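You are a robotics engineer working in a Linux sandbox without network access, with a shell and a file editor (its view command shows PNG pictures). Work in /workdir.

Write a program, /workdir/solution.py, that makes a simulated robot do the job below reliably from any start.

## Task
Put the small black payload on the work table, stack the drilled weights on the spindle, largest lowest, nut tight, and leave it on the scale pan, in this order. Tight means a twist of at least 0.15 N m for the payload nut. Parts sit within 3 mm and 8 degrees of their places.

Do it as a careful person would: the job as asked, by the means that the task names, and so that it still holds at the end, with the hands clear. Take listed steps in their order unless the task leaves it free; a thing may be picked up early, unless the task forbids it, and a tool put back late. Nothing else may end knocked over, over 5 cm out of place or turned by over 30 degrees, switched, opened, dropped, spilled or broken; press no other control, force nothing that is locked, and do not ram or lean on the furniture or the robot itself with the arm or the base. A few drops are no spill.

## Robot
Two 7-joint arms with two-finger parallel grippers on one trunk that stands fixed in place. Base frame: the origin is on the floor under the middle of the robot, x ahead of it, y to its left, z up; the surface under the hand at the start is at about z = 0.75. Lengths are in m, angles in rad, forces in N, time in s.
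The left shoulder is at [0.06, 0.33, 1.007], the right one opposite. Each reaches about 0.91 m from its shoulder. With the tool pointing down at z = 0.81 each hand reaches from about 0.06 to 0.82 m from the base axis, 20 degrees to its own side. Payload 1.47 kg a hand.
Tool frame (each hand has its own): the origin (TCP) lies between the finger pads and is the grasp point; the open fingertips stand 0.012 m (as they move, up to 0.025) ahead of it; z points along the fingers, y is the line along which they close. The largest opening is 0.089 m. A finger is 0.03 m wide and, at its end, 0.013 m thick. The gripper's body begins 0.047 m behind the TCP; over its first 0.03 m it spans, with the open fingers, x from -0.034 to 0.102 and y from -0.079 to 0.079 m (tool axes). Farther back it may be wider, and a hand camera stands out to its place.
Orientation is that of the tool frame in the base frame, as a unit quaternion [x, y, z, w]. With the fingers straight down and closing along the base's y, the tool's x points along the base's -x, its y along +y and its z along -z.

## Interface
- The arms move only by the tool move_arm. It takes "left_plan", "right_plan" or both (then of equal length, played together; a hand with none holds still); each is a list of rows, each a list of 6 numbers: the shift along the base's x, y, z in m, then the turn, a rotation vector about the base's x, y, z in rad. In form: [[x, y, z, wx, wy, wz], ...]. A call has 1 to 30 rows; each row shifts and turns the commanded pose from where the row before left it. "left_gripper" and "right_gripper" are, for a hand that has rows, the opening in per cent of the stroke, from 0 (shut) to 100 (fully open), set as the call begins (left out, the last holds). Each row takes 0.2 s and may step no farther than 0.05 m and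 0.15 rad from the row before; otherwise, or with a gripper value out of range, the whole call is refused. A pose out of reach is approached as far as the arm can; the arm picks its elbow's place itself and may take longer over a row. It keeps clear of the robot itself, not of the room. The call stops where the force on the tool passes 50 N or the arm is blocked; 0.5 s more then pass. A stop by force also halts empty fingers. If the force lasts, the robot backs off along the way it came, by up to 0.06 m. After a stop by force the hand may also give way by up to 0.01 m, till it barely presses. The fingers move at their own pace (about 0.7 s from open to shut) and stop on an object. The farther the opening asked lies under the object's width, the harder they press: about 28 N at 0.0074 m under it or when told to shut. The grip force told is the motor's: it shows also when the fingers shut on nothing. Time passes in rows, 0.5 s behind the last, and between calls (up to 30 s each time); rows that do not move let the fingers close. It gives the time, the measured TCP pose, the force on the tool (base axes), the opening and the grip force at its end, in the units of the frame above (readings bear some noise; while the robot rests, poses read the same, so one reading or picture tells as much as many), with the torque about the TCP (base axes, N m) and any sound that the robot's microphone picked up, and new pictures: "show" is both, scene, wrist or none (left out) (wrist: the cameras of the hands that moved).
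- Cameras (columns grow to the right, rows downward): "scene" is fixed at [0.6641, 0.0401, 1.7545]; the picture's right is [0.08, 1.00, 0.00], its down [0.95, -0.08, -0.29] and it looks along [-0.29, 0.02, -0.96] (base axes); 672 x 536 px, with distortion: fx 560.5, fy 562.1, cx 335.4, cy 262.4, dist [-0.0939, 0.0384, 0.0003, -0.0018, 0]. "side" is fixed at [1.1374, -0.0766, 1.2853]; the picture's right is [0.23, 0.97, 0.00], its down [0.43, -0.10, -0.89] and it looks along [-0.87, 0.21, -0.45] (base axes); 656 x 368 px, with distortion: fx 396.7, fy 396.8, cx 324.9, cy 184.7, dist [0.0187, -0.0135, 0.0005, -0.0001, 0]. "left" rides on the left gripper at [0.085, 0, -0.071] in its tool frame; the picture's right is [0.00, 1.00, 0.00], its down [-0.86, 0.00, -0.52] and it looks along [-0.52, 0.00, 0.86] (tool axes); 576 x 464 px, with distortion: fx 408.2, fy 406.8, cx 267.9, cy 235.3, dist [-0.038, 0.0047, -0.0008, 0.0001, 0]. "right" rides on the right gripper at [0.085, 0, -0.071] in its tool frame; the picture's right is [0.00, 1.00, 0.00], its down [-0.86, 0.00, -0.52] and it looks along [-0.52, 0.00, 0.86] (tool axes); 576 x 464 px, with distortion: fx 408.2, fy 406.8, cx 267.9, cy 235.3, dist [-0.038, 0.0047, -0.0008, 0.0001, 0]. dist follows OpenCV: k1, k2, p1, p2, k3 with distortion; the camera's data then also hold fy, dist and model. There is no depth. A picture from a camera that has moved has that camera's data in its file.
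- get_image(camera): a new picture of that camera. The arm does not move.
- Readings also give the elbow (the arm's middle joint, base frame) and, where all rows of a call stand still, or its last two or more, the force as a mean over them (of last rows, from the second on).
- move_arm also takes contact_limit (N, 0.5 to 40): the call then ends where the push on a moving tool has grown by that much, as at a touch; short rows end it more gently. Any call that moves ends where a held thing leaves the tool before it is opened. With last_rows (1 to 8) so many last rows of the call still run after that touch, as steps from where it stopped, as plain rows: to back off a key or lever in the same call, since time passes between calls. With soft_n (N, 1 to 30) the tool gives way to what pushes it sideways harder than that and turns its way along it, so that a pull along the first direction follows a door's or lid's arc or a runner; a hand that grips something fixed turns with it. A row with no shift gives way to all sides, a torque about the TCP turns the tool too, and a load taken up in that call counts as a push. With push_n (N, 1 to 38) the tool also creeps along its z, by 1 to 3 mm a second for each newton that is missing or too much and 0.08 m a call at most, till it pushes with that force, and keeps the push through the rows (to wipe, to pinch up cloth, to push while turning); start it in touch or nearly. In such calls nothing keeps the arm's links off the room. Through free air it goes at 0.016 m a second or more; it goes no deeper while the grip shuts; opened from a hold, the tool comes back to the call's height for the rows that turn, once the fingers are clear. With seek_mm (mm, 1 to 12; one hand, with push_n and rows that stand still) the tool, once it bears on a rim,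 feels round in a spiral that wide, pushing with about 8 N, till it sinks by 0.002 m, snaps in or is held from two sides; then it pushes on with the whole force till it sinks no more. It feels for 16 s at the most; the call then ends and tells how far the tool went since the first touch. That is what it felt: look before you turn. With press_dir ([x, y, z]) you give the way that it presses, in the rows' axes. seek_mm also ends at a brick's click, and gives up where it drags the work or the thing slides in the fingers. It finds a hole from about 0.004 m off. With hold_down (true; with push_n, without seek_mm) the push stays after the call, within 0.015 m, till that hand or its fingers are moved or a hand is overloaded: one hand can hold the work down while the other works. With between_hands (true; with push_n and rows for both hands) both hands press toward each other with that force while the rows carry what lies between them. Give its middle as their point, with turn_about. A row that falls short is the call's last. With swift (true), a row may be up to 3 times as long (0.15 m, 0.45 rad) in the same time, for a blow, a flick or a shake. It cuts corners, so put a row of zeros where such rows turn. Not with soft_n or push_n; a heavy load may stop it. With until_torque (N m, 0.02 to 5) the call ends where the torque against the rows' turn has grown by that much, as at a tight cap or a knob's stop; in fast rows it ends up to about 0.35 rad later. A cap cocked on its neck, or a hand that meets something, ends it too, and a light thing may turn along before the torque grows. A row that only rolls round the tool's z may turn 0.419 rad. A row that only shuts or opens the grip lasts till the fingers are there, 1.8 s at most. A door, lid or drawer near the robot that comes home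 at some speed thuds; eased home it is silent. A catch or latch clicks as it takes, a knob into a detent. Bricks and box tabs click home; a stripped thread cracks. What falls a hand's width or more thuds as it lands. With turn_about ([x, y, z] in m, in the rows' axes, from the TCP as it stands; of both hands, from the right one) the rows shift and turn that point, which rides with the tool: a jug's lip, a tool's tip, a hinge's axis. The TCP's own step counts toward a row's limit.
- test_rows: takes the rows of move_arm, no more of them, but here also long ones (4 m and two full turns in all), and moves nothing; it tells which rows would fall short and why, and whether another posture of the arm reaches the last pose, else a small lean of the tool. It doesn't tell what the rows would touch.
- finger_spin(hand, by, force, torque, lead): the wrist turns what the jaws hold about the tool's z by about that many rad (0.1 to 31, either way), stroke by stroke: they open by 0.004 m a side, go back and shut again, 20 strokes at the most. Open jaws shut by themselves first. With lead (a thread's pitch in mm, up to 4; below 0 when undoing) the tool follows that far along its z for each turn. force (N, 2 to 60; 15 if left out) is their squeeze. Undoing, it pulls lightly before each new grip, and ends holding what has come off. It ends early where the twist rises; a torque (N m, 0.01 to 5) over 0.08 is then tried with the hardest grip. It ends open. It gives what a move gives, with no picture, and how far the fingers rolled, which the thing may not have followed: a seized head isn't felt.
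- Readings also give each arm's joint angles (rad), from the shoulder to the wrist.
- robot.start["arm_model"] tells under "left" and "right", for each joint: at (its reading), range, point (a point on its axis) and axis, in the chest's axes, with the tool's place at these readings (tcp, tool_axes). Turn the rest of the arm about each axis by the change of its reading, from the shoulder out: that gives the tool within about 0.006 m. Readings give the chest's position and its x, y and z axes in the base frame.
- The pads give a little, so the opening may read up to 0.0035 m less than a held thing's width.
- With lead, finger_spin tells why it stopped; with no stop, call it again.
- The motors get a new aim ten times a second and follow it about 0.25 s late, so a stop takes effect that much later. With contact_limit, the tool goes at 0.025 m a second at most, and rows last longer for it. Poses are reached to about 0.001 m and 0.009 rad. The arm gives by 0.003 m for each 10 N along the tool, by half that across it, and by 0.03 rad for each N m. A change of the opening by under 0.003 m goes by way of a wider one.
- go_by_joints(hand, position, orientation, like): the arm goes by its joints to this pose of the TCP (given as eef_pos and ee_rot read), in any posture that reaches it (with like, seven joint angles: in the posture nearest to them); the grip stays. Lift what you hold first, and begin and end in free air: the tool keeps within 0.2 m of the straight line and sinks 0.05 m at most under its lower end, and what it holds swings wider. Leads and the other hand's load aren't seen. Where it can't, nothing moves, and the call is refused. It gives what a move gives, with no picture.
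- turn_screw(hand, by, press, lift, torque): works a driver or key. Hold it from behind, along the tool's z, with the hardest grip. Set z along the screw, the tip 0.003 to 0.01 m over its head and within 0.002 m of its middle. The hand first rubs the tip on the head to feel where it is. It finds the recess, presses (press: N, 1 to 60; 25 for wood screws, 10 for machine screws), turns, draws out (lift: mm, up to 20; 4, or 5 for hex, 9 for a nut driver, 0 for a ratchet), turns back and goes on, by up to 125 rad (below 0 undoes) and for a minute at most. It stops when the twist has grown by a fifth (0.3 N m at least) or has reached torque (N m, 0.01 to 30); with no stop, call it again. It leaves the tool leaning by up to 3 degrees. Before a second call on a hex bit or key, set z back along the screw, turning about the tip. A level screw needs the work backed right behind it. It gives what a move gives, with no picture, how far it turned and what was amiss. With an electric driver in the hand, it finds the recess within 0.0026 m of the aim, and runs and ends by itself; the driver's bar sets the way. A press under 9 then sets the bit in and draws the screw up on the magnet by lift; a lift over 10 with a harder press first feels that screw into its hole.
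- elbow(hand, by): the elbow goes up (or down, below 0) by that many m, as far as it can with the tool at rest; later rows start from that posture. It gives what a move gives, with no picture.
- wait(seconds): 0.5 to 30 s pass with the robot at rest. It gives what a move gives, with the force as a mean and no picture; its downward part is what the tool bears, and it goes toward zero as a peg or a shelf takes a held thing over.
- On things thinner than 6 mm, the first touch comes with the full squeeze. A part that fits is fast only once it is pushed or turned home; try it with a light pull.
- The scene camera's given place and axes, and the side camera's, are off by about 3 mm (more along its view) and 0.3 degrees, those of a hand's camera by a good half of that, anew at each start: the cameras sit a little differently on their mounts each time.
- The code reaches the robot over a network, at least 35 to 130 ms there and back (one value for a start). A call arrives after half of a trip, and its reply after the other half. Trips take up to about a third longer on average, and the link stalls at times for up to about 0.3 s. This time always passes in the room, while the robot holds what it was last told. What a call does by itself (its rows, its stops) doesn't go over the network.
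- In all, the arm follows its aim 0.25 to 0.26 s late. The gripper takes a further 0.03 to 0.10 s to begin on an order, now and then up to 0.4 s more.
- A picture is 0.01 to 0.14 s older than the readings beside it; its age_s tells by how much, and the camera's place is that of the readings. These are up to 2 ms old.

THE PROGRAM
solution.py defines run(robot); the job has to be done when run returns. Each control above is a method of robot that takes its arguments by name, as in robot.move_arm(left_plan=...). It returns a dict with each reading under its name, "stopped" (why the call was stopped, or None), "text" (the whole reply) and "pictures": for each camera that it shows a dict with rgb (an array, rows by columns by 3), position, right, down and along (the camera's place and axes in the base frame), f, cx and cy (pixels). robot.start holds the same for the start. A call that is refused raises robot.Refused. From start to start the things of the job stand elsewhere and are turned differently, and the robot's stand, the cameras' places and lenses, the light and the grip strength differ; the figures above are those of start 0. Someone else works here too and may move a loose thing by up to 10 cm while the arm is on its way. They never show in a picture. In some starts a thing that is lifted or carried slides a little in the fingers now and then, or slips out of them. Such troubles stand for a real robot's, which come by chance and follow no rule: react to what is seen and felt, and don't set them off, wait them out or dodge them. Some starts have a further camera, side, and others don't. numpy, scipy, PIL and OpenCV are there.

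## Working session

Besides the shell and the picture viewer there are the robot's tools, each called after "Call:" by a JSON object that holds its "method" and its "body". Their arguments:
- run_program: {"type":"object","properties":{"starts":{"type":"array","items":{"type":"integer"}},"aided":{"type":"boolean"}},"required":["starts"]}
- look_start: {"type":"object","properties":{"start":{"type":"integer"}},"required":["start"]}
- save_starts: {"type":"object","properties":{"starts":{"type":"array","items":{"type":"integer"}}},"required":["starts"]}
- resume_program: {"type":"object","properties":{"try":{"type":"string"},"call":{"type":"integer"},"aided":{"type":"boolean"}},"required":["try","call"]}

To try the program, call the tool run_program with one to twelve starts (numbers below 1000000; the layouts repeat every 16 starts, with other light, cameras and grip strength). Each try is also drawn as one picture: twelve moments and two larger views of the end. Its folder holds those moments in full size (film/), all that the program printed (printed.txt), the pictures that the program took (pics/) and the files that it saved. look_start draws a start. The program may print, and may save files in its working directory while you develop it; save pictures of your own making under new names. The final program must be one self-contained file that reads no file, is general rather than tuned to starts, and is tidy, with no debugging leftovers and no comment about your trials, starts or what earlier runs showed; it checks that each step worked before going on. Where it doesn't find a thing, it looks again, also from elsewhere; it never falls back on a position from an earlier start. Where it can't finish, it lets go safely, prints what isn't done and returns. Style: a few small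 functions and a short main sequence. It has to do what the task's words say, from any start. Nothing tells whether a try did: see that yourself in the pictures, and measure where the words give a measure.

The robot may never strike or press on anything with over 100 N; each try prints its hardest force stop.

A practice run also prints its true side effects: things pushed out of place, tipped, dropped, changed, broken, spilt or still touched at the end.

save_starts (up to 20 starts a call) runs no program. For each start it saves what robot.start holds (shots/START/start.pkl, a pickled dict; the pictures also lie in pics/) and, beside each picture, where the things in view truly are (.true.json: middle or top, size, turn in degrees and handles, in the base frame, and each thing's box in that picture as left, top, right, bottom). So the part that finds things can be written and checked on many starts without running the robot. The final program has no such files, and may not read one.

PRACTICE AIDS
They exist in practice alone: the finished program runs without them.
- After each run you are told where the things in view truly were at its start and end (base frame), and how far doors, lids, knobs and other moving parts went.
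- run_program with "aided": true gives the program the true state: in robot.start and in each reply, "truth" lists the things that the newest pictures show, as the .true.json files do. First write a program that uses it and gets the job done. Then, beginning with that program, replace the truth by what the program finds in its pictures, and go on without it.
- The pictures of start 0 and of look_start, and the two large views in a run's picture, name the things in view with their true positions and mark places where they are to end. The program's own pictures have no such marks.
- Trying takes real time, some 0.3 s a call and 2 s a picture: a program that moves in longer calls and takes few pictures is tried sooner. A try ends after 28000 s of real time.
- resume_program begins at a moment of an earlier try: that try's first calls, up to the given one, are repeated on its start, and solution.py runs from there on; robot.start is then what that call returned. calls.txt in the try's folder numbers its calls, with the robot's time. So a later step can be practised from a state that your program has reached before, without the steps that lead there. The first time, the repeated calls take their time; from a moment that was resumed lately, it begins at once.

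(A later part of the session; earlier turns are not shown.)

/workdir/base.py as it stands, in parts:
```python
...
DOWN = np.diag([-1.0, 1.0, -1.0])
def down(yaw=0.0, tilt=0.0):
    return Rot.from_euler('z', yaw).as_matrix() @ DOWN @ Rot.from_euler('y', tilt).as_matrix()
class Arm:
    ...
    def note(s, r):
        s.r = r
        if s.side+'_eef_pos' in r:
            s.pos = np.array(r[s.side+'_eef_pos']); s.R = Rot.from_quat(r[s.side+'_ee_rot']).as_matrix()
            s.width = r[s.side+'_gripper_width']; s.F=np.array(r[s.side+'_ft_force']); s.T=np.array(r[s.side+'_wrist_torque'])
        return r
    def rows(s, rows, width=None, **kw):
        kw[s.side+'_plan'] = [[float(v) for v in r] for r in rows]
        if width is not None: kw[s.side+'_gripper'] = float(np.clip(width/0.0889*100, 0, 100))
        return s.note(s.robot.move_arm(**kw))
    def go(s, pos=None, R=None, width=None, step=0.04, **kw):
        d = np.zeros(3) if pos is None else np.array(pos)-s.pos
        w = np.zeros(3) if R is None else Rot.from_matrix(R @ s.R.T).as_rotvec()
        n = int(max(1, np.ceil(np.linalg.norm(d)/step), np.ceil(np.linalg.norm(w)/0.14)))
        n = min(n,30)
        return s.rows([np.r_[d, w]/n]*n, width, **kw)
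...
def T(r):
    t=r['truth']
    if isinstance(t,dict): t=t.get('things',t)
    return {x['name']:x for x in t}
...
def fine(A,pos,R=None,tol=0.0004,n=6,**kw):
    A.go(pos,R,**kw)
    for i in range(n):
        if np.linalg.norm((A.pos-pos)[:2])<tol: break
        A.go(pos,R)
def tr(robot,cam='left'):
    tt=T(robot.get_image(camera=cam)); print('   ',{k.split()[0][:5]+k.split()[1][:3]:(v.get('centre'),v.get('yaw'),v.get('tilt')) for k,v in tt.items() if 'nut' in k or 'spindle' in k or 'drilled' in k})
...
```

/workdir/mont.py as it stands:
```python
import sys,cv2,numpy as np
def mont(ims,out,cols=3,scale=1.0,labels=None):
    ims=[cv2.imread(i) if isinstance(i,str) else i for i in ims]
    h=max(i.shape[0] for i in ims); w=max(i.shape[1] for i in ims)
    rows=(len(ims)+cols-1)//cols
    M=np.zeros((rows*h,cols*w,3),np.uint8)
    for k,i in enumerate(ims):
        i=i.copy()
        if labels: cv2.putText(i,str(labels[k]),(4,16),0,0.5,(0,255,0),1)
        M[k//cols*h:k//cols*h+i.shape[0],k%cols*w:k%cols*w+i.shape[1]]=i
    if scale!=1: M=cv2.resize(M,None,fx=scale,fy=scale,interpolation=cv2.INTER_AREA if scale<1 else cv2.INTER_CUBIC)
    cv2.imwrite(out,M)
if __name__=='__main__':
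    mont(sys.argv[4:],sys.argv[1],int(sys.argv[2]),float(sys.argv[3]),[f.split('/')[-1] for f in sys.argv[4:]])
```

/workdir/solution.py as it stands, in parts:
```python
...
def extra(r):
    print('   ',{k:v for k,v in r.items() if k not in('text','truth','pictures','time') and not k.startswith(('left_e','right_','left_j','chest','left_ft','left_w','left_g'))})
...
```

```bash
cd /workdir; D=$(ls -d runs/* | tail -1); cat $D/printed.txt | cut -c1-400 | head -14
```

```text
 left t 260.0 [0.2596 0.0138 0.8378] w 0.0257 F [0.2 0.1 9. ] T [0.04 0.02 0.08] g 27.7 stopped None
    {'paylospi': ([0.258, 0.014, 0.785], -20.0, 0), 'largedri': ([0.258, 0.014, 0.77], 6.0, 0), 'mediudri': ([0.258, 0.014, 0.789], -174.0, 0), 'smalldri': ([0.258, 0.014, 0.804], -114.0, 0), 'paylonut': ([0.258, 0.014, 0.817], 103.0, 0)}
0 yaw -22.7 [0.2596 0.0138 0.8378] F [0.2 0.1 9. ] T [0.04 0.02 0.08] w 0.0257 nut 103.0 0.817 sp -20.0 small -114.0 
push yaw -22.8 [0.2604 0.0118 0.8351] F [-6.3  5.7 34.5] T [0.42 0.05 0.05] w 0.0257 nut 103.0 0.817 sp -20.0 small -114.0 
tight yaw -30.9 [0.2606 0.0118 0.835 ] F [-6.3  5.3 35.4] T [0.43 0.16 0.16] w 0.0257 nut 95.0 0.817 sp -22.0 small -115.0 
tight yaw -39.5 [0.2612 0.0115 0.8349] F [-5.2  6.3 35.2] T [0.41 0.16 0.2 ] w 0.0257 nut 86.0 0.817 sp -25.0 small -118.0 
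tight yaw -48.1 [0.263  0.0102 0.8351] F [-0.6  5.1 35.2] T [0.16 0.22 0.14] w 0.0257 nut 78.0 0.817 sp -32.0 small -126.0 
tight yaw -56.5 [0.2632 0.0083 0.835 ] F [ 1.9  2.2 35. ] T [0.13 0.13 0.17] w 0.0257 nut 70.0 0.817 sp -40.0 small -134.0 
tight yaw -65.0 [0.2643 0.0077 0.8348] F [-1.1  2.  36.5] T [0.06 0.1  0.2 ] w 0.0257 nut 61.0 0.817 sp -47.0 small -141.0 
tight yaw -74.0 [0.2636 0.0068 0.8348] F [ 3.8 -1.8 33.3] T [0.06 0.09 0.11] w 0.0257 nut 52.0 0.817 sp -56.0 small -150.0 
tight yaw -82.5 [0.2623 0.0067 0.8347] F [ 0.  -2.9 34.6] T [0.04 0.13 0.24] w 0.0257 nut 44.0 0.817 sp -64.0 small -158.0 
tight yaw -90.8 [0.2614 0.0072 0.8348] F [-0.8 -3.1 35.8] T [0.06 0.12 0.21] w 0.0257 nut 35.0 0.817 sp -72.0 small -166.0 
undo yaw -86.2 [0.2613 0.0078 0.8348] F [ 0.9 -0.9 36.7] T [ 0.07  0.07 -0.25] w 0.0257 nut 40.0 0.817 sp -68.0 small -161.0 
undo yaw -80.6 [0.2614 0.0082 0.8348] F [ 0.5  1.3 38.4] T [ 0.09  0.04 -0.24] w 0.0257 nut 46.0 0.817 sp -63.0 small -156.0 
```

```bash
cd /workdir; cat > kin.py <<'E'
import numpy as np, pickle
from scipy.spatial.transform import Rotation as Rot
from scipy.optimize import least_squares
S=pickle.load(open('shots/0/start.pkl','rb')); M=S['arm_model']; C=np.array(S['chest position'])
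def fk(side,q,pts=False):
    m=M[side]; R=np.eye(3); t=np.zeros(3); P=[]
    for a,p,ax,qi in zip(m['at'],m['point'],m['axis'],q):
        p=np.array(p); P.append(R@p+t+C)
        r=Rot.from_rotvec(np.array(ax)*(qi-a)).as_matrix()
        t=t+R@(p-r@p); R=R@r
    out=R@np.array(m['tcp'])+t+C, R@np.array(m['tool_axes']).T
    return out+(np.array(P),) if pts else out
def ik(side,p,R,q0):
    lo,hi=np.array(M[side]['range']).T
    def f(q):
        a,b=fk(side,q); return np.r_[a-p,0.3*Rot.from_matrix(b@R.T).as_rotvec(),0.002*(q-q0)]
    s=least_squares(f,np.clip(q0,lo+1e-3,hi-1e-3),bounds=(lo,hi)); return s.x,np.linalg.norm(s.fun[:6])
E
python3 -c "
from kin import *
from base import down
np.set_printoptions(precision=2,suppress=True,linewidth=150)
print(fk('left',[0.688, 0.923, -0.127, 1.059, 0.105, 1.161, -2.567]))
q0=np.array(M['right']['at'])
for P in ([0.45,0.05,0.95],[0.5,0.1,0.95]):
  for az in (45,70,90,120):
    for cam in ('top','low'):
        # follow straight path from down pose
        a=np.radians(az); z=np.array([np.cos(a),np.sin(a),0]); x=np.array([0,0,1. if cam=='top' else -1]); R=np.c_[x,np.cross(z,x),z]
        yaw=a-np.pi if cam=='top' else a
        q=q0.copy(); p0=np.array(P)-0.1*z+[0,0,0.1]
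        worst=0
        for s in np.linspace(0,1,8): q,e=ik('right',np.array(S['right_eef_pos'])*(1-s)+s*(p0-0.1*z),down(yaw*s),q); worst=max(worst,e)
        for s in np.linspace(0,1,10):
            q,e=ik('right',(p0-0.1*z)*(1-s)+s*np.array(P),down(yaw,(1 if cam=='low' else -1)*-s*np.pi/2),q); worst=max(worst,e)
        pp,RR,J=fk('right',q,True)
        print(P,az,cam,q,round(worst,4),'z',RR[:,2],'x',RR[:,0],'elbow',J[3],'wrist',J[5])
"
```

```text
(array([ 0.62, -0.07,  0.83]), array([[-1.  , -0.01,  0.01],
       [-0.01,  1.  ,  0.  ],
       [-0.01,  0.  , -1.  ]]))
[0.45, 0.05, 0.95] 45 top [ 0.85  0.62 -0.09  2.5  -0.01 -1.55  0.05] 0.0 z [ 0.71  0.71 -0.  ] x [0. 0. 1.] elbow [ 0.21 -0.17  1.21] wrist [ 0.28 -0.13  0.87]
[0.45, 0.05, 0.95] 45 low [ 1.2   0.69 -0.48  2.5   0.03 -1.55 -2.85] 0.0003 z [ 0.71  0.71 -0.  ] x [-0. -0. -1.] elbow [ 0.16 -0.13  1.2 ] wrist [ 0.29 -0.14  0.88]
[0.45, 0.05, 0.95] 70 top [ 1.26  0.2  -0.75  2.52  2.41  1.3  -2.73] 0.0001 z [ 0.34  0.94 -0.  ] x [0. 0. 1.] elbow [ 0.12 -0.25  1.29] wrist [ 0.34 -0.17  1.02]
[0.45, 0.05, 0.95] 70 low [ 2.19 -2.02 -1.76  2.27 -2.62  0.18 -2.57] 0.0 z [ 0.34  0.94 -0.  ] x [-0. -0. -1.] elbow [ 0.25 -0.51  0.87] wrist [ 0.4  -0.2   0.89]
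[0.45, 0.05, 0.95] 90 top [ 0.81  0.33 -0.47  2.32  1.95  1.51 -2.6 ] 0.0 z [ 0.  1. -0.] x [0. 0. 1.] elbow [ 0.17 -0.25  1.27] wrist [ 0.41 -0.2   1.02]
[0.45, 0.05, 0.95] 90 low [ 2.5  -1.41 -1.99  1.94 -2.2  -0.54 -2.58] 0.0731 z [-0.  1. -0.] x [-0. -0. -1.] elbow [ 0.32 -0.47  1.03] wrist [ 0.49 -0.2   0.89]
[0.45, 0.05, 0.95] 120 top [ 0.45  0.62 -0.19  1.82  1.46  1.8  -2.46] 0.0 z [-0.5   0.87 -0.  ] x [-0.  0.  1.] elbow [ 0.25 -0.25  1.22] wrist [ 0.53 -0.19  1.01]
[0.45, 0.05, 0.95] 120 low [ 3.03 -1.42 -2.13  1.06 -2.6  -1.3  -1.98] 0.2122 z [-0.5   0.87 -0.  ] x [-0. -0. -1.] elbow [ 0.36 -0.32  1.02] wrist [ 0.63 -0.13  0.92]
[0.5, 0.1, 0.95] 45 top [ 0.84  0.71 -0.09  2.25 -0.01 -1.39  0.06] 0.0 z [ 0.71  0.71 -0.  ] x [0. 0. 1.] elbow [ 0.22 -0.16  1.2 ] wrist [ 0.33 -0.08  0.87]
[0.5, 0.1, 0.95] 45 low [ 1.21  0.78 -0.52  2.26  0.04 -1.38 -2.79] 0.0008 z [ 0.71  0.71 -0.  ] x [-0. -0. -1.] elbow [ 0.17 -0.12  1.18] wrist [ 0.34 -0.09  0.88]
[0.5, 0.1, 0.95] 70 top [ 0.93  0.34 -0.38  2.27  2.44  1.21 -2.7 ] 0.0 z [ 0.34  0.94 -0.  ] x [0. 0. 1.] elbow [ 0.16 -0.23  1.27] wrist [ 0.38 -0.12  1.02]
[0.5, 0.1, 0.95] 70 low [ 2.44 -2.02 -1.65  2.01 -2.57  0.15 -2.59] 0.0001 z [ 0.34  0.94 -0.  ] x [-0. -0. -1.] elbow [ 0.29 -0.46  0.88] wrist [ 0.45 -0.15  0.89]
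[0.5, 0.1, 0.95] 90 top [ 0.65  0.47 -0.24  2.07  1.99  1.41 -2.54] 0.0 z [-0.  1. -0.] x [0. 0. 1.] elbow [ 0.21 -0.23  1.25] wrist [ 0.46 -0.15  1.01]
[0.5, 0.1, 0.95] 90 low [ 2.81 -1.29 -2.18  1.65 -1.97 -0.73 -2.59] 0.0776 z [-0.  1. -0.] x [-0. -0. -1.] elbow [ 0.35 -0.38  1.06] wrist [ 0.54 -0.15  0.89]
[0.5, 0.1, 0.95] 120 top [ 0.37  0.79 -0.02  1.53  1.46  1.71 -2.32] 0.0 z [-0.5   0.87 -0.  ] x [-0.  0.  1.] elbow [ 0.29 -0.24  1.18] wrist [ 0.58 -0.14  1.  ]
[0.5, 0.1, 0.95] 120 low [ 3.05 -1.62 -1.7   0.9  -3.05 -1.19 -1.71] 0.2413 z [-0.42  0.91 -0.01] x [ 0. -0. -1.] elbow [ 0.36 -0.3   0.99] wrist [ 0.65 -0.11  0.94]
```

```bash
cd /workdir; cat base.py > solution.py; cat >> solution.py <<'E'
def run(robot):
    L=Arm(robot,'left'); R=Arm(robot,'right'); L.p(); tr(robot)
    def yaw(): return np.degrees(Rot.from_matrix(L.R@DOWN.T).as_euler('zyx')[0])%360
    def st(tag):
        tt=T(robot.get_image(camera='right')); R.note(L.r)
        g=lambda n,k='yaw': tt.get(n,{}).get(k)
        print(tag,'yaw %.1f'%yaw(),'F',L.F,'Tz',L.T[2],'RTz',R.T[2],'w',L.width,R.width,'nut',g('payload nut'),'sp',g('payload spindle'),g('payload spindle','tilt'),'large',g('large drilled weight'),(L.r['stopped'] or '')[:60])
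    L.rows([[0]*6],width=0.04)
    L.rows([[0,0,0,0,0,(np.radians(290)-np.radians(yaw()))/8]]*8)
    t=T(robot.get_image(camera='left'))['payload nut']['centre']
    fine(L,np.array([t[0],t[1],0.8375]),n=2)
    L.rows([[0]*6],width=0); L.p('shut')
    R.go([0.45,-0.2,1.1],down(-np.pi/2)); R.p()
    R.go([0.45,-0.1,0.95],down(-np.pi/2,np.pi/2)); R.p(); print(R.r['right_joint angles'])
    L.go([t[0],t[1],1.005]); L.p('up')
    fine(L,np.array([0.45,0.03,1.005])); L.p('there')
    top=1.005-0.8375+0.759
    R.go([0.45,-0.05,top-0.017],down(-np.pi/2,np.pi/2),width=0.066,show='both'); R.p()
    R.go([0.45,0.03-0.008,top-0.017],down(-np.pi/2,np.pi/2),contact_limit=5,show='both'); R.p()
    R.rows([[0]*6],width=0,show='both'); R.p('shut'); L.note(R.r); st('0')
    for i in range(10):
        L.rows([[0,0,0,0,0,-0.04]]*2); st('tight')
        if abs(L.T[2])>0.5: break
    for i in range(10):
        L.rows([[0,0,0,0,0,0.04]]*2); st('undo')
    L.rows([[0,0,0,0,0,-0.02]]*30,until_torque=0.3); st('until 0.3'); print(L.r['text'])
    L.note(robot.wait(seconds=1)); st('wait'); print(L.r['left_wrist_torque'],[k for k in L.r if 'mean' in k])
E
```

```text
(no output)
```

Call:
{"method": "resume_program", "body": {"try": "runs/007_start0", "call": 220, "aided": true}}

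```text
start 0: the program ran to its end; ended at 321 s after 63 calls; force stops 0; side effects: load spindle is still touched; load nut is still touched; picture: runs/009_start0/film.png
truly, at the start (base frame, m): small black payload middle [0.493, 0.222, 0.875], turned 9.0 degrees; work table top [0.657, -0.15, 0.75], turned 0.0 degrees; scale pan top [0.496, 0.227, 0.857], turned 1.0 degrees; payload spindle middle [0.253, 0.024, 0.785], turned -87.0 degrees; large drilled weight middle [0.364, -0.011, 0.76], turned -25.0 degrees; medium drilled weight middle [0.614, 0.081, 0.758], turned 144.0 degrees; small drilled weight middle [0.477, 0.005, 0.756], turned -152.0 degrees; payload nut middle [0.619, -0.069, 0.757], turned 48.0 degrees; two kilo iron weight middle [0.382, 0.218, 0.879], turned 37.0 degrees; steel scale pan middle [0.44, 0.226, 0.851], turned 1.0 degrees; scale power switch middle [0.324, 0.187, 0.805], turned to 12.0 degrees (shut -12.0, open 12.0); bench scale middle [0.441, 0.199, 0.802], turned 1.0 degrees; zero key middle [0.488, 0.096, 0.821], slid to -0.0 (shut 0.0, open 0.001); tare key middle [0.506, 0.096, 0.821], slid to -0.0 (shut 0.0, open 0.001); pieces key middle [0.483, 0.081, 0.809], slid to -0.0 (shut 0.0, open 0.001); unit key middle [0.524, 0.097, 0.821], slid to -0.0 (shut 0.0, open 0.001)
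truly, at the end (base frame, m): small black payload middle [0.661, 0.299, 0.768], turned 0.0 degrees; scale pan top [0.496, 0.227, 0.857], turned 1.0 degrees; payload spindle middle [0.452, 0.03, 0.951], turned -21.0 degrees; large drilled weight middle [0.451, 0.03, 0.936], turned 6.0 degrees; medium drilled weight middle [0.452, 0.03, 0.955], turned -175.0 degrees; small drilled weight middle [0.451, 0.031, 0.97], turned -115.0 degrees; payload nut middle [0.451, 0.031, 0.984], turned 101.0 degrees; pieces key middle [0.483, 0.081, 0.809], slid to -0.0 (shut 0.0, open 0.001); zero key middle [0.488, 0.096, 0.821], slid to -0.0 (shut 0.0, open 0.001); memory plus key middle [0.501, 0.082, 0.809], slid to -0.0 (shut 0.0, open 0.001); tare key middle [0.506, 0.096, 0.821], slid to -0.0 (shut 0.0, open 0.001); cal key middle [0.519, 0.082, 0.809], slid to -0.0 (shut 0.0, open 0.001); unit key middle [0.524, 0.097, 0.821], slid to -0.0 (shut 0.0, open 0.001); hundred gram iron weight middle [0.468, -0.106, 0.764], turned -12.0 degrees; two kilo iron weight middle [0.382, 0.218, 0.879], turned 37.0 degrees; steel scale pan middle [0.44, 0.226, 0.851], turned 1.0 degrees
truly, parts that move: scale power switch turns from -12 (shut) to 12 (open) degrees: 12 at the start, 12 to 12 on the way, 12 at the end; zero key slides from 0 (shut) to 1 (open) mm: -0 at the start, -0 to -0 on the way, -0 at the end; tare key slides from 0 (shut) to 1 (open) mm: -0 at the start, -0 to -0 on the way, -0 at the end; pieces key slides from 0 (shut) to 1 (open) mm: -0 at the start, -0 to -0 on the way, -0 at the end; unit key slides from 0 (shut) to 1 (open) mm: -0 at the start, -0 to -0 on the way, -0 at the end; memory plus key slides from 0 (shut) to 1 (open) mm: -0 at the start, -0 to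 -0 on the way, -0 at the end; cal key slides from 0 (shut) to 1 (open) mm: -0 at the start, -0 to -0 on the way, -0 at the end
438 nut 91.0 sp -21.0 1 large 6.0 
tight yaw 277.5 F [ 2.3 -1.4 -1.6] Tz 0.01 RTz 0.0 w 0.0254 0.0438 nut 91.0 sp -21.0 1 large 6.0 
tight yaw 277.5 F [ 2.1 -0.1 -1.3] Tz 0.08 RTz -0.06 w 0.0258 0.0438 nut 91.0 sp -21.0 1 large 6.0 
tight yaw 277.5 F [ 2.1  0.  -2.2] Tz 0.06 RTz -0.05 w 0.0258 0.0438 nut 91.0 sp -21.0 1 large 6.0 
tight yaw 277.5 F [ 3.6 -1.1 -2. ] Tz 0.03 RTz -0.01 w 0.0258 0.0438 nut 91.0 sp -21.0 1 large 6.0 
undo yaw 281.8 F [ 0.8 -1.1 -1.4] Tz -0.14 RTz 0.14 w 0.0254 0.0438 nut 94.0 sp -21.0 1 large 6.0 
undo yaw 286.5 F [ 2.6 -0.1 -3.2] Tz -0.12 RTz 0.12 w 0.0254 0.0438 nut 98.0 sp -21.0 1 large 6.0 
undo yaw 291.1 F [ 0.4 -0.4 -1.4] Tz -0.07 RTz 0.07 w 0.0254 0.0438 nut 103.0 sp -21.0 1 large 6.0 
undo yaw 295.7 F [ 1.5 -1.4 -2.6] Tz -0.11 RTz 0.1 w 0.0254 0.0438 nut 107.0 sp -21.0 2 large 6.0 
undo yaw 300.3 F [ 1.1 -0.7 -1.5] Tz -0.06 RTz 0.06 w 0.0254 0.0438 nut 112.0 sp -21.0 1 large 6.0 
undo yaw 304.8 F [ 1.2 -1.6 -1.6] Tz -0.08 RTz 0.1 w 0.0254 0.0438 nut 116.0 sp -21.0 1 large 6.0 
undo yaw 309.4 F [ 0.6 -0.3 -0.7] Tz -0.04 RTz 0.05 w 0.0254 0.0438 nut 121.0 sp -21.0 1 large 6.0 
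undo yaw 313.9 F [-0.1 -0.1 -1.4] Tz -0.04 RTz 0.04 w 0.0254 0.0438 nut 126.0 sp -21.0 1 large 6.0 
undo yaw 318.7 F [ 0.7 -0.8 -1.1] Tz -0.08 RTz 0.05 w 0.0254 0.0438 nut 130.0 sp -21.0 1 large 6.0 
undo yaw 323.4 F [ 0.2 -0.3 -1.8] Tz -0.05 RTz 0.06 w 0.0254 0.0438 nut 135.0 sp -21.0 1 large 6.0 
until 0.3 yaw 289.0 F [ 0.7  0.7 -1.9] Tz 0.09 RTz -0.1 w 0.0254 0.0438 nut 101.0 sp -21.0 2 large 6.0 
time: 318.7
left_eef_pos: [0.4514, 0.0311, 1.0053]
left_ee_rot: [0.581, 0.814, -0.001, 0.0]
left_ft_force: [0.7, 0.7, -1.9]
left_wrist_torque: [0.05, -0.11, 0.09]
left_gripper_width: 0.0254
left_grip_force: 28.3
left_joint angles: [2.864, -1.569, -0.918, 1.742, -1.438, 2.211, -2.871]
left_elbow: [0.3539, 0.37, 1.0405]
right_eef_pos: [0.4523, 0.0215, 0.9082]
right_ee_rot: [0.502, 0.499, 0.5, -0.498]
right_ft_force: [-1.0, -1.8, 0.5]
right_wrist_torque: [-0.1, 0.04, -0.1]
right_gripper_width: 0.0438
right_grip_force: 28.5
right_joint angles: [0.833, 0.463, -0.574, 2.328, 1.955, 1.655, -2.667]
right_elbow: [0.1947, -0.224, 1.2496]
left joints allow a turn about the tool's z of: [0.175, -6.283]
chest position: [0.0002, 0.0, 1.0071]
chest axes: [[1.0, 0.0, -0.0001], [0.0, 1.0, 0.0], [0.0001, 0.0, 1.0]]
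wait yaw 289.0 F [ 0.6  0.2 -1.9] Tz 0.04 RTz -0.09 w 0.0254 0.0438 nut 101.0 sp -21.0 1 large 6.0 
[0.07, 0.0, 0.04] ['left_mean force', 'right_mean force']
```

```bash
cd /workdir; D=$(ls -d runs/* | tail -1); cat $D/printed.txt | cut -c1-300 | head -34; ls $D/pics/*.png | xargs -n1 basename | head -30 | tr '\n' ' '
```

```text
 left t 260.0 [0.2597 0.014  0.8378] w 0.0257 F [-0.4 -1.1  9. ] T [0.06 0.01 0.03] g 28.4 stopped None
    {'paylospi': ([0.258, 0.014, 0.785], -20.0, 0), 'largedri': ([0.258, 0.014, 0.77], 6.0, 0), 'mediudri': ([0.258, 0.014, 0.789], -174.0, 0), 'smalldri': ([0.258, 0.014, 0.804], -114.0, 0), 'paylonut': ([0.258, 0.014, 0.817], 103.0, 0)}
shut left t 266.5 [0.2583 0.0144 0.8384] w 0.0254 F [1.2 1.2 0.1] T [0.02 0.06 0.02] g 28.6 stopped None
 right t 269.7 [ 0.4498 -0.2004  1.1003] w 0.0887 F [ 0.  -0.8  0.2] T [ 0.   -0.02 -0.01] g 0.0 stopped None
 right t 272.7 [ 0.4504 -0.0995  0.9508] w 0.0887 F [-0.4  0.4  0.8] T [0.02 0.   0.  ] g 0.1 stopped None
[0.703, 0.318, -0.782, 2.405, 1.637, 1.784, -2.63]
up left t 274.3 [0.2566 0.0134 1.0012] w 0.0254 F [ 0.5 -0.7 -5.1] T [-0.01 -0.04  0.01] g 28.3 stopped None
there left t 281.7 [0.4498 0.0297 1.0053] w 0.0254 F [-0.7 -0.2 -4.4] T [0.03 0.   0.  ] g 27.6 stopped None
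 right t 282.9 [ 0.449  -0.0493  0.9101] w 0.0659 F [-0.4 -0.2  0.5] T [ 0.01  0.01 -0.01] g 0.0 stopped None
 right t 286.4 [0.452  0.022  0.9077] w 0.0659 F [ 1.2  0.1 -0.1] T [ 0.04 -0.01  0.  ] g 0.1 stopped None
shut right t 288.1 [0.4514 0.0218 0.9084] w 0.0438 F [-1.4 -0.3  1.5] T [ 0.08 -0.02  0.01] g 27.3 stopped None
0 yaw 290.2 F [ 1.8  0.7 -5.3] Tz 0.03 RTz 0.01 w 0.0254 0.0438 nut 103.0 sp -21.0 1 large 6.0 
tight yaw 285.8 F [ 1.9  1.3 -6.3] Tz 0.12 RTz -0.12 w 0.0254 0.0438 nut 99.0 sp -21.0 1 large 6.0 
tight yaw 281.4 F [ 3.1  0.9 -5.7] Tz 0.19 RTz -0.18 w 0.0254 0.0438 nut 94.0 sp -21.0 1 large 6.0 
tight yaw 277.7 F [ 1.  -0.9 -3.2] Tz 0.12 RTz -0.03 w 0.0254 0.0438 nut 91.0 sp -21.0 1 large 6.0 
tight yaw 277.7 F [ 2.  -0.5 -1.6] Tz 0.11 RTz -0.05 w 0.0254 0.0438 nut 91.0 sp -21.0 1 large 6.0 
tight yaw 277.5 F [ 3.  -1.2 -2. ] Tz 0.0 RTz -0.02 w 0.0254 0.0438 nut 91.0 sp -21.0 1 large 6.0 
tight yaw 277.5 F [ 2.4 -2.2 -1.6] Tz 0.04 RTz -0.01 w 0.0254 0.0438 nut 91.0 sp -21.0 1 large 6.0 
tight yaw 277.5 F [ 2.3 -1.4 -1.6] Tz 0.01 RTz 0.0 w 0.0254 0.0438 nut 91.0 sp -21.0 1 large 6.0 
tight yaw 277.5 F [ 2.1 -0.1 -1.3] Tz 0.08 RTz -0.06 w 0.0258 0.0438 nut 91.0 sp -21.0 1 large 6.0 
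tight yaw 277.5 F [ 2.1  0.  -2.2] Tz 0.06 RTz -0.05 w 0.0258 0.0438 nut 91.0 sp -21.0 1 large 6.0 
tight yaw 277.5 F [ 3.6 -1.1 -2. ] Tz 0.03 RTz -0.01 w 0.0258 0.0438 nut 91.0 sp -21.0 1 large 6.0 
undo yaw 281.8 F [ 0.8 -1.1 -1.4] Tz -0.14 RTz 0.14 w 0.0254 0.0438 nut 94.0 sp -21.0 1 large 6.0 
undo yaw 286.5 F [ 2.6 -0.1 -3.2] Tz -0.12 RTz 0.12 w 0.0254 0.0438 nut 98.0 sp -21.0 1 large 6.0 
undo yaw 291.1 F [ 0.4 -0.4 -1.4] Tz -0.07 RTz 0.07 w 0.0254 0.0438 nut 103.0 sp -21.0 1 large 6.0 
undo yaw 295.7 F [ 1.5 -1.4 -2.6] Tz -0.11 RTz 0.1 w 0.0254 0.0438 nut 107.0 sp -21.0 2 large 6.0 
undo yaw 300.3 F [ 1.1 -0.7 -1.5] Tz -0.06 RTz 0.06 w 0.0254 0.0438 nut 112.0 sp -21.0 1 large 6.0 
undo yaw 304.8 F [ 1.2 -1.6 -1.6] Tz -0.08 RTz 0.1 w 0.0254 0.0438 nut 116.0 sp -21.0 1 large 6.0 
undo yaw 309.4 F [ 0.6 -0.3 -0.7] Tz -0.04 RTz 0.05 w 0.0254 0.0438 nut 121.0 sp -21.0 1 large 6.0 
undo yaw 313.9 F [-0.1 -0.1 -1.4] Tz -0.04 RTz 0.04 w 0.0254 0.0438 nut 126.0 sp -21.0 1 large 6.0 
undo yaw 318.7 F [ 0.7 -0.8 -1.1] Tz -0.08 RTz 0.05 w 0.0254 0.0438 nut 130.0 sp -21.0 1 large 6.0 
undo yaw 323.4 F [ 0.2 -0.3 -1.8] Tz -0.05 RTz 0.06 w 0.0254 0.0438 nut 135.0 sp -21.0 1 large 6.0 
until 0.3 yaw 289.0 F [ 0.7  0.7 -1.9] Tz 0.09 RTz -0.1 w 0.0254 0.0438 nut 101.0 sp -21.0 2 large 6.0 
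time: 318.7
257_left.png 258_left.png 261_left.png 274_right.png 274_scene.png 275_right.png 275_scene.png 276_right.png 276_scene.png 277_right.png 279_right.png 281_right.png 283_right.png 285_right.png 287_right.png 289_right.png 291_right.png 293_right.png 295_right.png 297_right.png 299_right.png 301_right.png 304_right.png 306_right.png 308_right.png 310_right.png 312_right.png 314_right.png 316_right.png 318_right.png xargs: basename: terminated by signal 13
```

```bash
cd /workdir; P=runs/009_start0; python3 mont.py viz/a.png 3 0.8 $P/pics/274_right.png $P/pics/276_right.png $P/pics/276_scene.png; ls $P/film | head -20 | tr '\n' ' '
python3 - <<'E'
s=open('/workdir/solution.py').read()
s=s.replace("L.rows([[0,0,0,0,0,(np.radians(290)-np.radians(yaw()))/8]]*8)","y=yaw(); y=y-360 if L.r['left_joint angles'][6]<-1 and y>180 else y; L.rows([[0,0,0,0,0,(np.radians(290-y))/16]]*16)")
s=s.replace("for i in range(10):\n        L.rows([[0,0,0,0,0,0.04]]*2); st('undo')","for i in range(6):\n        L.rows([[0,0,0,0,0,0.04]]*2); st('undo')")
s=s.replace("; print(L.r['text'])","; print(L.r['left_joint angles'])")
open('/workdir/solution.py','w').write(s)
E
```

```text
00_260s.png 01_274s.png 02_274s.png 03_283s.png 04_286s.png 05_286s.png 06_288s.png 07_288s.png 08_304s.png 09_320s.png 10_320s.png 11_321s.png 
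```

View /workdir/viz/a.png

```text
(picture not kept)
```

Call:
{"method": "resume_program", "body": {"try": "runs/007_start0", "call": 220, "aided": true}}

```text
start 0: the program ran to its end; ended at 314 s after 52 calls; force stops 0; side effects: load spindle is still touched; load nut is still touched; picture: runs/010_start0/film.png
truly, at the start (base frame, m): small black payload middle [0.493, 0.222, 0.875], turned 9.0 degrees; work table top [0.657, -0.15, 0.75], turned 0.0 degrees; scale pan top [0.496, 0.227, 0.857], turned 1.0 degrees; payload spindle middle [0.253, 0.024, 0.785], turned -87.0 degrees; large drilled weight middle [0.364, -0.011, 0.76], turned -25.0 degrees; medium drilled weight middle [0.614, 0.081, 0.758], turned 144.0 degrees; small drilled weight middle [0.477, 0.005, 0.756], turned -152.0 degrees; payload nut middle [0.619, -0.069, 0.757], turned 48.0 degrees; two kilo iron weight middle [0.382, 0.218, 0.879], turned 37.0 degrees; steel scale pan middle [0.44, 0.226, 0.851], turned 1.0 degrees; scale power switch middle [0.324, 0.187, 0.805], turned to 12.0 degrees (shut -12.0, open 12.0); bench scale middle [0.441, 0.199, 0.802], turned 1.0 degrees; zero key middle [0.488, 0.096, 0.821], slid to -0.0 (shut 0.0, open 0.001); tare key middle [0.506, 0.096, 0.821], slid to -0.0 (shut 0.0, open 0.001); pieces key middle [0.483, 0.081, 0.809], slid to -0.0 (shut 0.0, open 0.001); unit key middle [0.524, 0.097, 0.821], slid to -0.0 (shut 0.0, open 0.001)
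truly, at the end (base frame, m): small black payload middle [0.661, 0.299, 0.768], turned 0.0 degrees; scale pan top [0.496, 0.227, 0.857], turned 1.0 degrees; payload spindle middle [0.45, 0.031, 0.953], turned -21.0 degrees; large drilled weight middle [0.45, 0.031, 0.938], turned 6.0 degrees; medium drilled weight middle [0.45, 0.031, 0.957], turned -175.0 degrees; small drilled weight middle [0.45, 0.031, 0.972], turned -115.0 degrees; payload nut middle [0.45, 0.031, 0.985], turned 82.0 degrees; zero key middle [0.488, 0.096, 0.821], slid to -0.0 (shut 0.0, open 0.001); pieces key middle [0.483, 0.081, 0.809], slid to -0.0 (shut 0.0, open 0.001); memory plus key middle [0.501, 0.082, 0.809], slid to -0.0 (shut 0.0, open 0.001); tare key middle [0.506, 0.096, 0.821], slid to -0.0 (shut 0.0, open 0.001); cal key middle [0.519, 0.082, 0.809], slid to -0.0 (shut 0.0, open 0.001); unit key middle [0.524, 0.097, 0.821], slid to -0.0 (shut 0.0, open 0.001); hundred gram iron weight middle [0.468, -0.106, 0.764], turned -12.0 degrees; two kilo iron weight middle [0.382, 0.218, 0.879], turned 37.0 degrees; steel scale pan middle [0.44, 0.226, 0.851], turned 1.0 degrees
truly, parts that move: scale power switch turns from -12 (shut) to 12 (open) degrees: 12 at the start, 12 to 12 on the way, 12 at the end; zero key slides from 0 (shut) to 1 (open) mm: -0 at the start, -0 to -0 on the way, -0 at the end; tare key slides from 0 (shut) to 1 (open) mm: -0 at the start, -0 to -0 on the way, -0 at the end; pieces key slides from 0 (shut) to 1 (open) mm: -0 at the start, -0 to -0 on the way, -0 at the end; unit key slides from 0 (shut) to 1 (open) mm: -0 at the start, -0 to -0 on the way, -0 at the end; memory plus key slides from 0 (shut) to 1 (open) mm: -0 at the start, -0 to -0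 on the way, -0 at the end; cal key slides from 0 (shut) to 1 (open) mm: -0 at the start, -0 to -0 on the way, -0 at the end
ed None
there left t 281.3 [0.4501 0.0303 1.0052] w 0.0259 F [-0.2 -0.6 -4.1] T [ 0.   -0.02  0.01] g 27.6 stopped None
 right t 282.3 [ 0.449  -0.0503  0.9085] w 0.0658 F [ 0.1 -0.5  0.4] T [0.01 0.04 0.02] g 0.0 stopped None
 right t 285.9 [0.4506 0.0231 0.9101] w 0.0658 F [ 0.7 -1.1  0.3] T [-0.03 -0.01  0.02] g 0.1 stopped None
shut right t 287.6 [0.4503 0.0235 0.9104] w 0.0436 F [ 0.4 -0.5 -1. ] T [0.1  0.05 0.  ] g 27.6 stopped None
0 yaw 290.1 F [ 0.2 -0.1 -5.1] Tz 0.02 RTz 0.0 w 0.0259 0.0436 nut 103.0 sp -21.0 0 large 6.0 
tight yaw 285.4 F [ 0.1  0.8 -5.6] Tz 0.12 RTz -0.15 w 0.0259 0.0436 nut 98.0 sp -21.0 0 large 6.0 
tight yaw 281.1 F [ 0.  -0.9 -4.4] Tz 0.13 RTz -0.13 w 0.0259 0.0436 nut 94.0 sp -21.0 0 large 6.0 
tight yaw 276.2 F [-0.4  0.3 -5.1] Tz 0.21 RTz -0.19 w 0.0259 0.0436 nut 89.0 sp -21.0 0 large 6.0 
tight yaw 271.9 F [ 0.2  0.1 -6.6] Tz 0.2 RTz -0.23 w 0.0259 0.0436 nut 85.0 sp -21.0 0 large 6.0 
tight yaw 267.4 F [ 1.6 -1.1 -6.2] Tz 0.24 RTz -0.24 w 0.0259 0.0436 nut 81.0 sp -21.0 0 large 6.0 
tight yaw 262.7 F [ 0.9  0.2 -5.2] Tz 0.3 RTz -0.27 w 0.026 0.0436 nut 78.0 sp -21.0 0 large 6.0 
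tight yaw 257.9 F [ 0.1 -0.8 -5.1] Tz 0.24 RTz -0.28 w 0.026 0.0436 nut 75.0 sp -21.0 0 large 6.0 
tight yaw 253.4 F [-0.3  2.3 -4. ] Tz 0.26 RTz -0.25 w 0.026 0.0436 nut 75.0 sp -21.0 0 large 6.0 
tight yaw 248.9 F [ 1.1  1.5 -5.3] Tz 0.19 RTz -0.21 w 0.0257 0.0436 nut 75.0 sp -21.0 0 large 6.0 
tight yaw 244.4 F [-0.1  1.5 -4.7] Tz 0.23 RTz -0.21 w 0.0257 0.0436 nut 75.0 sp -21.0 0 large 6.0 
undo yaw 248.7 F [-0.4  0.5 -4.5] Tz -0.3 RTz 0.3 w 0.0257 0.0436 nut 76.0 sp -20.0 0 large 7.0 
undo yaw 253.4 F [ 0.1  0.6 -5. ] Tz -0.3 RTz 0.27 w 0.0257 0.0436 nut 80.0 sp -20.0 0 large 6.0 
undo yaw 257.9 F [ 0.4  0.6 -4.3] Tz -0.24 RTz 0.23 w 0.0257 0.0436 nut 85.0 sp -20.0 0 large 6.0 
undo yaw 262.7 F [ 0.7  0.1 -4.1] Tz -0.22 RTz 0.23 w 0.0257 0.0436 nut 89.0 sp -21.0 0 large 6.0 
undo yaw 267.0 F [-0.5  0.1 -5.5] Tz -0.15 RTz 0.11 w 0.0257 0.0436 nut 94.0 sp -21.0 0 large 6.0 
undo yaw 271.6 F [ 0.8 -0.3 -5.2] Tz -0.09 RTz 0.08 w 0.0257 0.0436 nut 98.0 sp -21.0 0 large 6.0 
until 0.3 yaw 249.1 F [ 1.5  0.6 -4. ] Tz -0.13 RTz 0.16 w 0.0257 0.0436 nut 82.0 sp -21.0 1 large 6.0 stopped in row 21 (left hand): the torque grew by the amount
[0.147, 0.054, 0.522, 1.874, -0.033, 1.216, 1.887]
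wait yaw 249.4 F [ 0.1  0.6 -3.9] Tz -0.05 RTz 0.05 w 0.0257 0.0436 nut 82.0 sp -21.0 1 large 6.0 
[-0.11, -0.06, -0.05] ['left_mean force', 'right_mean force']
```

```bash
cd /workdir; D=$(ls -d runs/* | tail -1); cat $D/printed.txt | cut -c1-300 | sed -n 11,18p
```

```text
shut right t 287.6 [0.4503 0.0235 0.9104] w 0.0436 F [ 0.4 -0.5 -1. ] T [0.1  0.05 0.  ] g 27.6 stopped None
0 yaw 290.1 F [ 0.2 -0.1 -5.1] Tz 0.02 RTz 0.0 w 0.0259 0.0436 nut 103.0 sp -21.0 0 large 6.0 
tight yaw 285.4 F [ 0.1  0.8 -5.6] Tz 0.12 RTz -0.15 w 0.0259 0.0436 nut 98.0 sp -21.0 0 large 6.0 
tight yaw 281.1 F [ 0.  -0.9 -4.4] Tz 0.13 RTz -0.13 w 0.0259 0.0436 nut 94.0 sp -21.0 0 large 6.0 
tight yaw 276.2 F [-0.4  0.3 -5.1] Tz 0.21 RTz -0.19 w 0.0259 0.0436 nut 89.0 sp -21.0 0 large 6.0 
tight yaw 271.9 F [ 0.2  0.1 -6.6] Tz 0.2 RTz -0.23 w 0.0259 0.0436 nut 85.0 sp -21.0 0 large 6.0 
tight yaw 267.4 F [ 1.6 -1.1 -6.2] Tz 0.24 RTz -0.24 w 0.0259 0.0436 nut 81.0 sp -21.0 0 large 6.0 
tight yaw 262.7 F [ 0.9  0.2 -5.2] Tz 0.3 RTz -0.27 w 0.026 0.0436 nut 78.0 sp -21.0 0 large 6.0 
```

```bash
cd /workdir; python3 - <<'E'
s=open('/workdir/solution.py').read()
i=s.index("    for i in range(10):\n        L.rows([[0,0,0,0,0,-0.04]]*2)")
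s=s[:i]+"""    r=L.note(robot.finger_spin(hand='left',by=0.9,force=60,torque=0.4,lead=1.0)); extra(r); st('spin')
    L.rows([[0]*6],width=0); st('shut')
    r=L.note(robot.finger_spin(hand='left',by=0.5,force=60,torque=0.4)); extra(r); st('spin')
"""
open('/workdir/solution.py','w').write(s)
E
```

```text
(no output)
```

Call:
{"method": "resume_program", "body": {"try": "runs/007_start0", "call": 220, "aided": true}}

```text
start 0: the program ran to its end; ended at 306 s after 28 calls; force stops 0; side effects: load spindle is still touched; picture: runs/011_start0/film.png
truly, at the start (base frame, m): small black payload middle [0.493, 0.222, 0.875], turned 9.0 degrees; work table top [0.657, -0.15, 0.75], turned 0.0 degrees; scale pan top [0.496, 0.227, 0.857], turned 1.0 degrees; payload spindle middle [0.253, 0.024, 0.785], turned -87.0 degrees; large drilled weight middle [0.364, -0.011, 0.76], turned -25.0 degrees; medium drilled weight middle [0.614, 0.081, 0.758], turned 144.0 degrees; small drilled weight middle [0.477, 0.005, 0.756], turned -152.0 degrees; payload nut middle [0.619, -0.069, 0.757], turned 48.0 degrees; two kilo iron weight middle [0.382, 0.218, 0.879], turned 37.0 degrees; steel scale pan middle [0.44, 0.226, 0.851], turned 1.0 degrees; scale power switch middle [0.324, 0.187, 0.805], turned to 12.0 degrees (shut -12.0, open 12.0); bench scale middle [0.441, 0.199, 0.802], turned 1.0 degrees; zero key middle [0.488, 0.096, 0.821], slid to -0.0 (shut 0.0, open 0.001); tare key middle [0.506, 0.096, 0.821], slid to -0.0 (shut 0.0, open 0.001); pieces key middle [0.483, 0.081, 0.809], slid to -0.0 (shut 0.0, open 0.001); unit key middle [0.524, 0.097, 0.821], slid to -0.0 (shut 0.0, open 0.001)
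truly, at the end (base frame, m): small black payload middle [0.661, 0.299, 0.768], turned 0.0 degrees; scale pan top [0.496, 0.227, 0.857], turned 1.0 degrees; payload spindle middle [0.448, 0.03, 0.953], turned -21.0 degrees; large drilled weight middle [0.447, 0.03, 0.938], turned 6.0 degrees; medium drilled weight middle [0.448, 0.03, 0.957], turned -174.0 degrees; small drilled weight middle [0.448, 0.03, 0.972], turned -114.0 degrees; payload nut middle [0.449, 0.03, 0.986], turned 75.0 degrees; pieces key middle [0.483, 0.081, 0.809], slid to -0.0 (shut 0.0, open 0.001); zero key middle [0.488, 0.096, 0.821], slid to -0.0 (shut 0.0, open 0.001); memory plus key middle [0.501, 0.082, 0.809], slid to -0.0 (shut 0.0, open 0.001); tare key middle [0.506, 0.096, 0.821], slid to -0.0 (shut 0.0, open 0.001); cal key middle [0.519, 0.082, 0.809], slid to -0.0 (shut 0.0, open 0.001); unit key middle [0.524, 0.097, 0.821], slid to -0.0 (shut 0.0, open 0.001); hundred gram iron weight middle [0.468, -0.106, 0.764], turned -12.0 degrees; two kilo iron weight middle [0.382, 0.218, 0.879], turned 37.0 degrees; steel scale pan middle [0.44, 0.226, 0.851], turned 1.0 degrees
truly, parts that move: scale power switch turns from -12 (shut) to 12 (open) degrees: 12 at the start, 12 to 12 on the way, 12 at the end; zero key slides from 0 (shut) to 1 (open) mm: -0 at the start, -0 to -0 on the way, -0 at the end; tare key slides from 0 (shut) to 1 (open) mm: -0 at the start, -0 to -0 on the way, -0 at the end; pieces key slides from 0 (shut) to 1 (open) mm: -0 at the start, -0 to -0 on the way, -0 at the end; unit key slides from 0 (shut) to 1 (open) mm: -0 at the start, -0 to -0 on the way, -0 at the end; memory plus key slides from 0 (shut) to 1 (open) mm: -0 at the start, -0 to -0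 on the way, -0 at the end; cal key slides from 0 (shut) to 1 (open) mm: -0 at the start, -0 to -0 on the way, -0 at the end
 left t 260.0 [0.2597 0.014  0.8378] w 0.0257 F [-0.4 -1.1  9. ] T [0.06 0.01 0.03] g 28.4 stopped None
    {'paylospi': ([0.258, 0.014, 0.785], -20.0, 0), 'largedri': ([0.258, 0.014, 0.77], 6.0, 0), 'mediudri': ([0.258, 0.014, 0.789], -174.0, 0), 'smalldri': ([0.258, 0.014, 0.804], -114.0, 0), 'paylonut': ([0.258, 0.014, 0.817], 103.0, 0)}
shut left t 269.8 [0.2582 0.0143 0.8369] w 0.0257 F [0.4 0.6 0.1] T [-0.01  0.04  0.01] g 27.9 stopped None
 right t 272.8 [ 0.4503 -0.1994  1.1008] w 0.0887 F [-0.8  0.3  0.7] T [-0.02  0.    0.02] g 0.0 stopped None
 right t 275.9 [ 0.4503 -0.1001  0.9512] w 0.0887 F [-0.2  0.4  0.3] T [-0.01  0.04  0.04] g 0.0 stopped None
[0.686, 0.326, -0.768, 2.396, 1.63, 1.796, -2.641]
up left t 278.3 [0.2567 0.0138 1.0066] w 0.0257 F [-0.1 -0.2 -5.3] T [ 0.04  0.02 -0.02] g 27.8 stopped None
there left t 284.9 [0.451  0.0298 1.0055] w 0.0257 F [ 1.2  0.1 -5. ] T [ 0.04 -0.01  0.  ] g 27.5 stopped None
 right t 286.0 [ 0.4511 -0.051   0.9083] w 0.0661 F [-1.1  0.9 -1. ] T [ 0.01 -0.02  0.02] g 0.1 stopped None
 right t 289.6 [0.4478 0.0223 0.909 ] w 0.0661 F [-0.9  0.5  0.4] T [-0.01 -0.01 -0.01] g 0.1 stopped None
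shut right t 291.4 [0.4488 0.0215 0.9089] w 0.0436 F [ 2.3  0.2 -0.5] T [-0.04  0.04  0.03] g 27.9 stopped None
0 yaw 290.0 F [-2.9 -0.5 -3.4] Tz 0.0 RTz 0.03 w 0.0257 0.0436 nut 103.0 sp -21.0 1 large 6.0 
    {'stopped': None, 'left_mean force': [-0.27, 0.01, -0.71], 'fingers rolled': 0.908, 'strokes': 1}
spin yaw 238.4 F [-0.1 -0.8 -0.5] Tz -0.01 RTz -0.03 w 0.0387 0.0436 nut 76.0 sp -21.0 1 large 6.0 
shut yaw 238.6 F [-2.1  0.6  1.1] Tz -0.03 RTz -0.01 w 0.0259 0.0436 nut 76.0 sp -21.0 1 large 6.0 
    {'stopped': None, 'left_mean force': [0.1, 0.0, -0.35], 'fingers rolled': 0.506, 'strokes': 1}
spin yaw 209.9 F [ 0.1 -0.8  0.4] Tz 0.02 RTz 0.03 w 0.0396 0.0436 nut 75.0 sp -21.0 1 large 6.0
```

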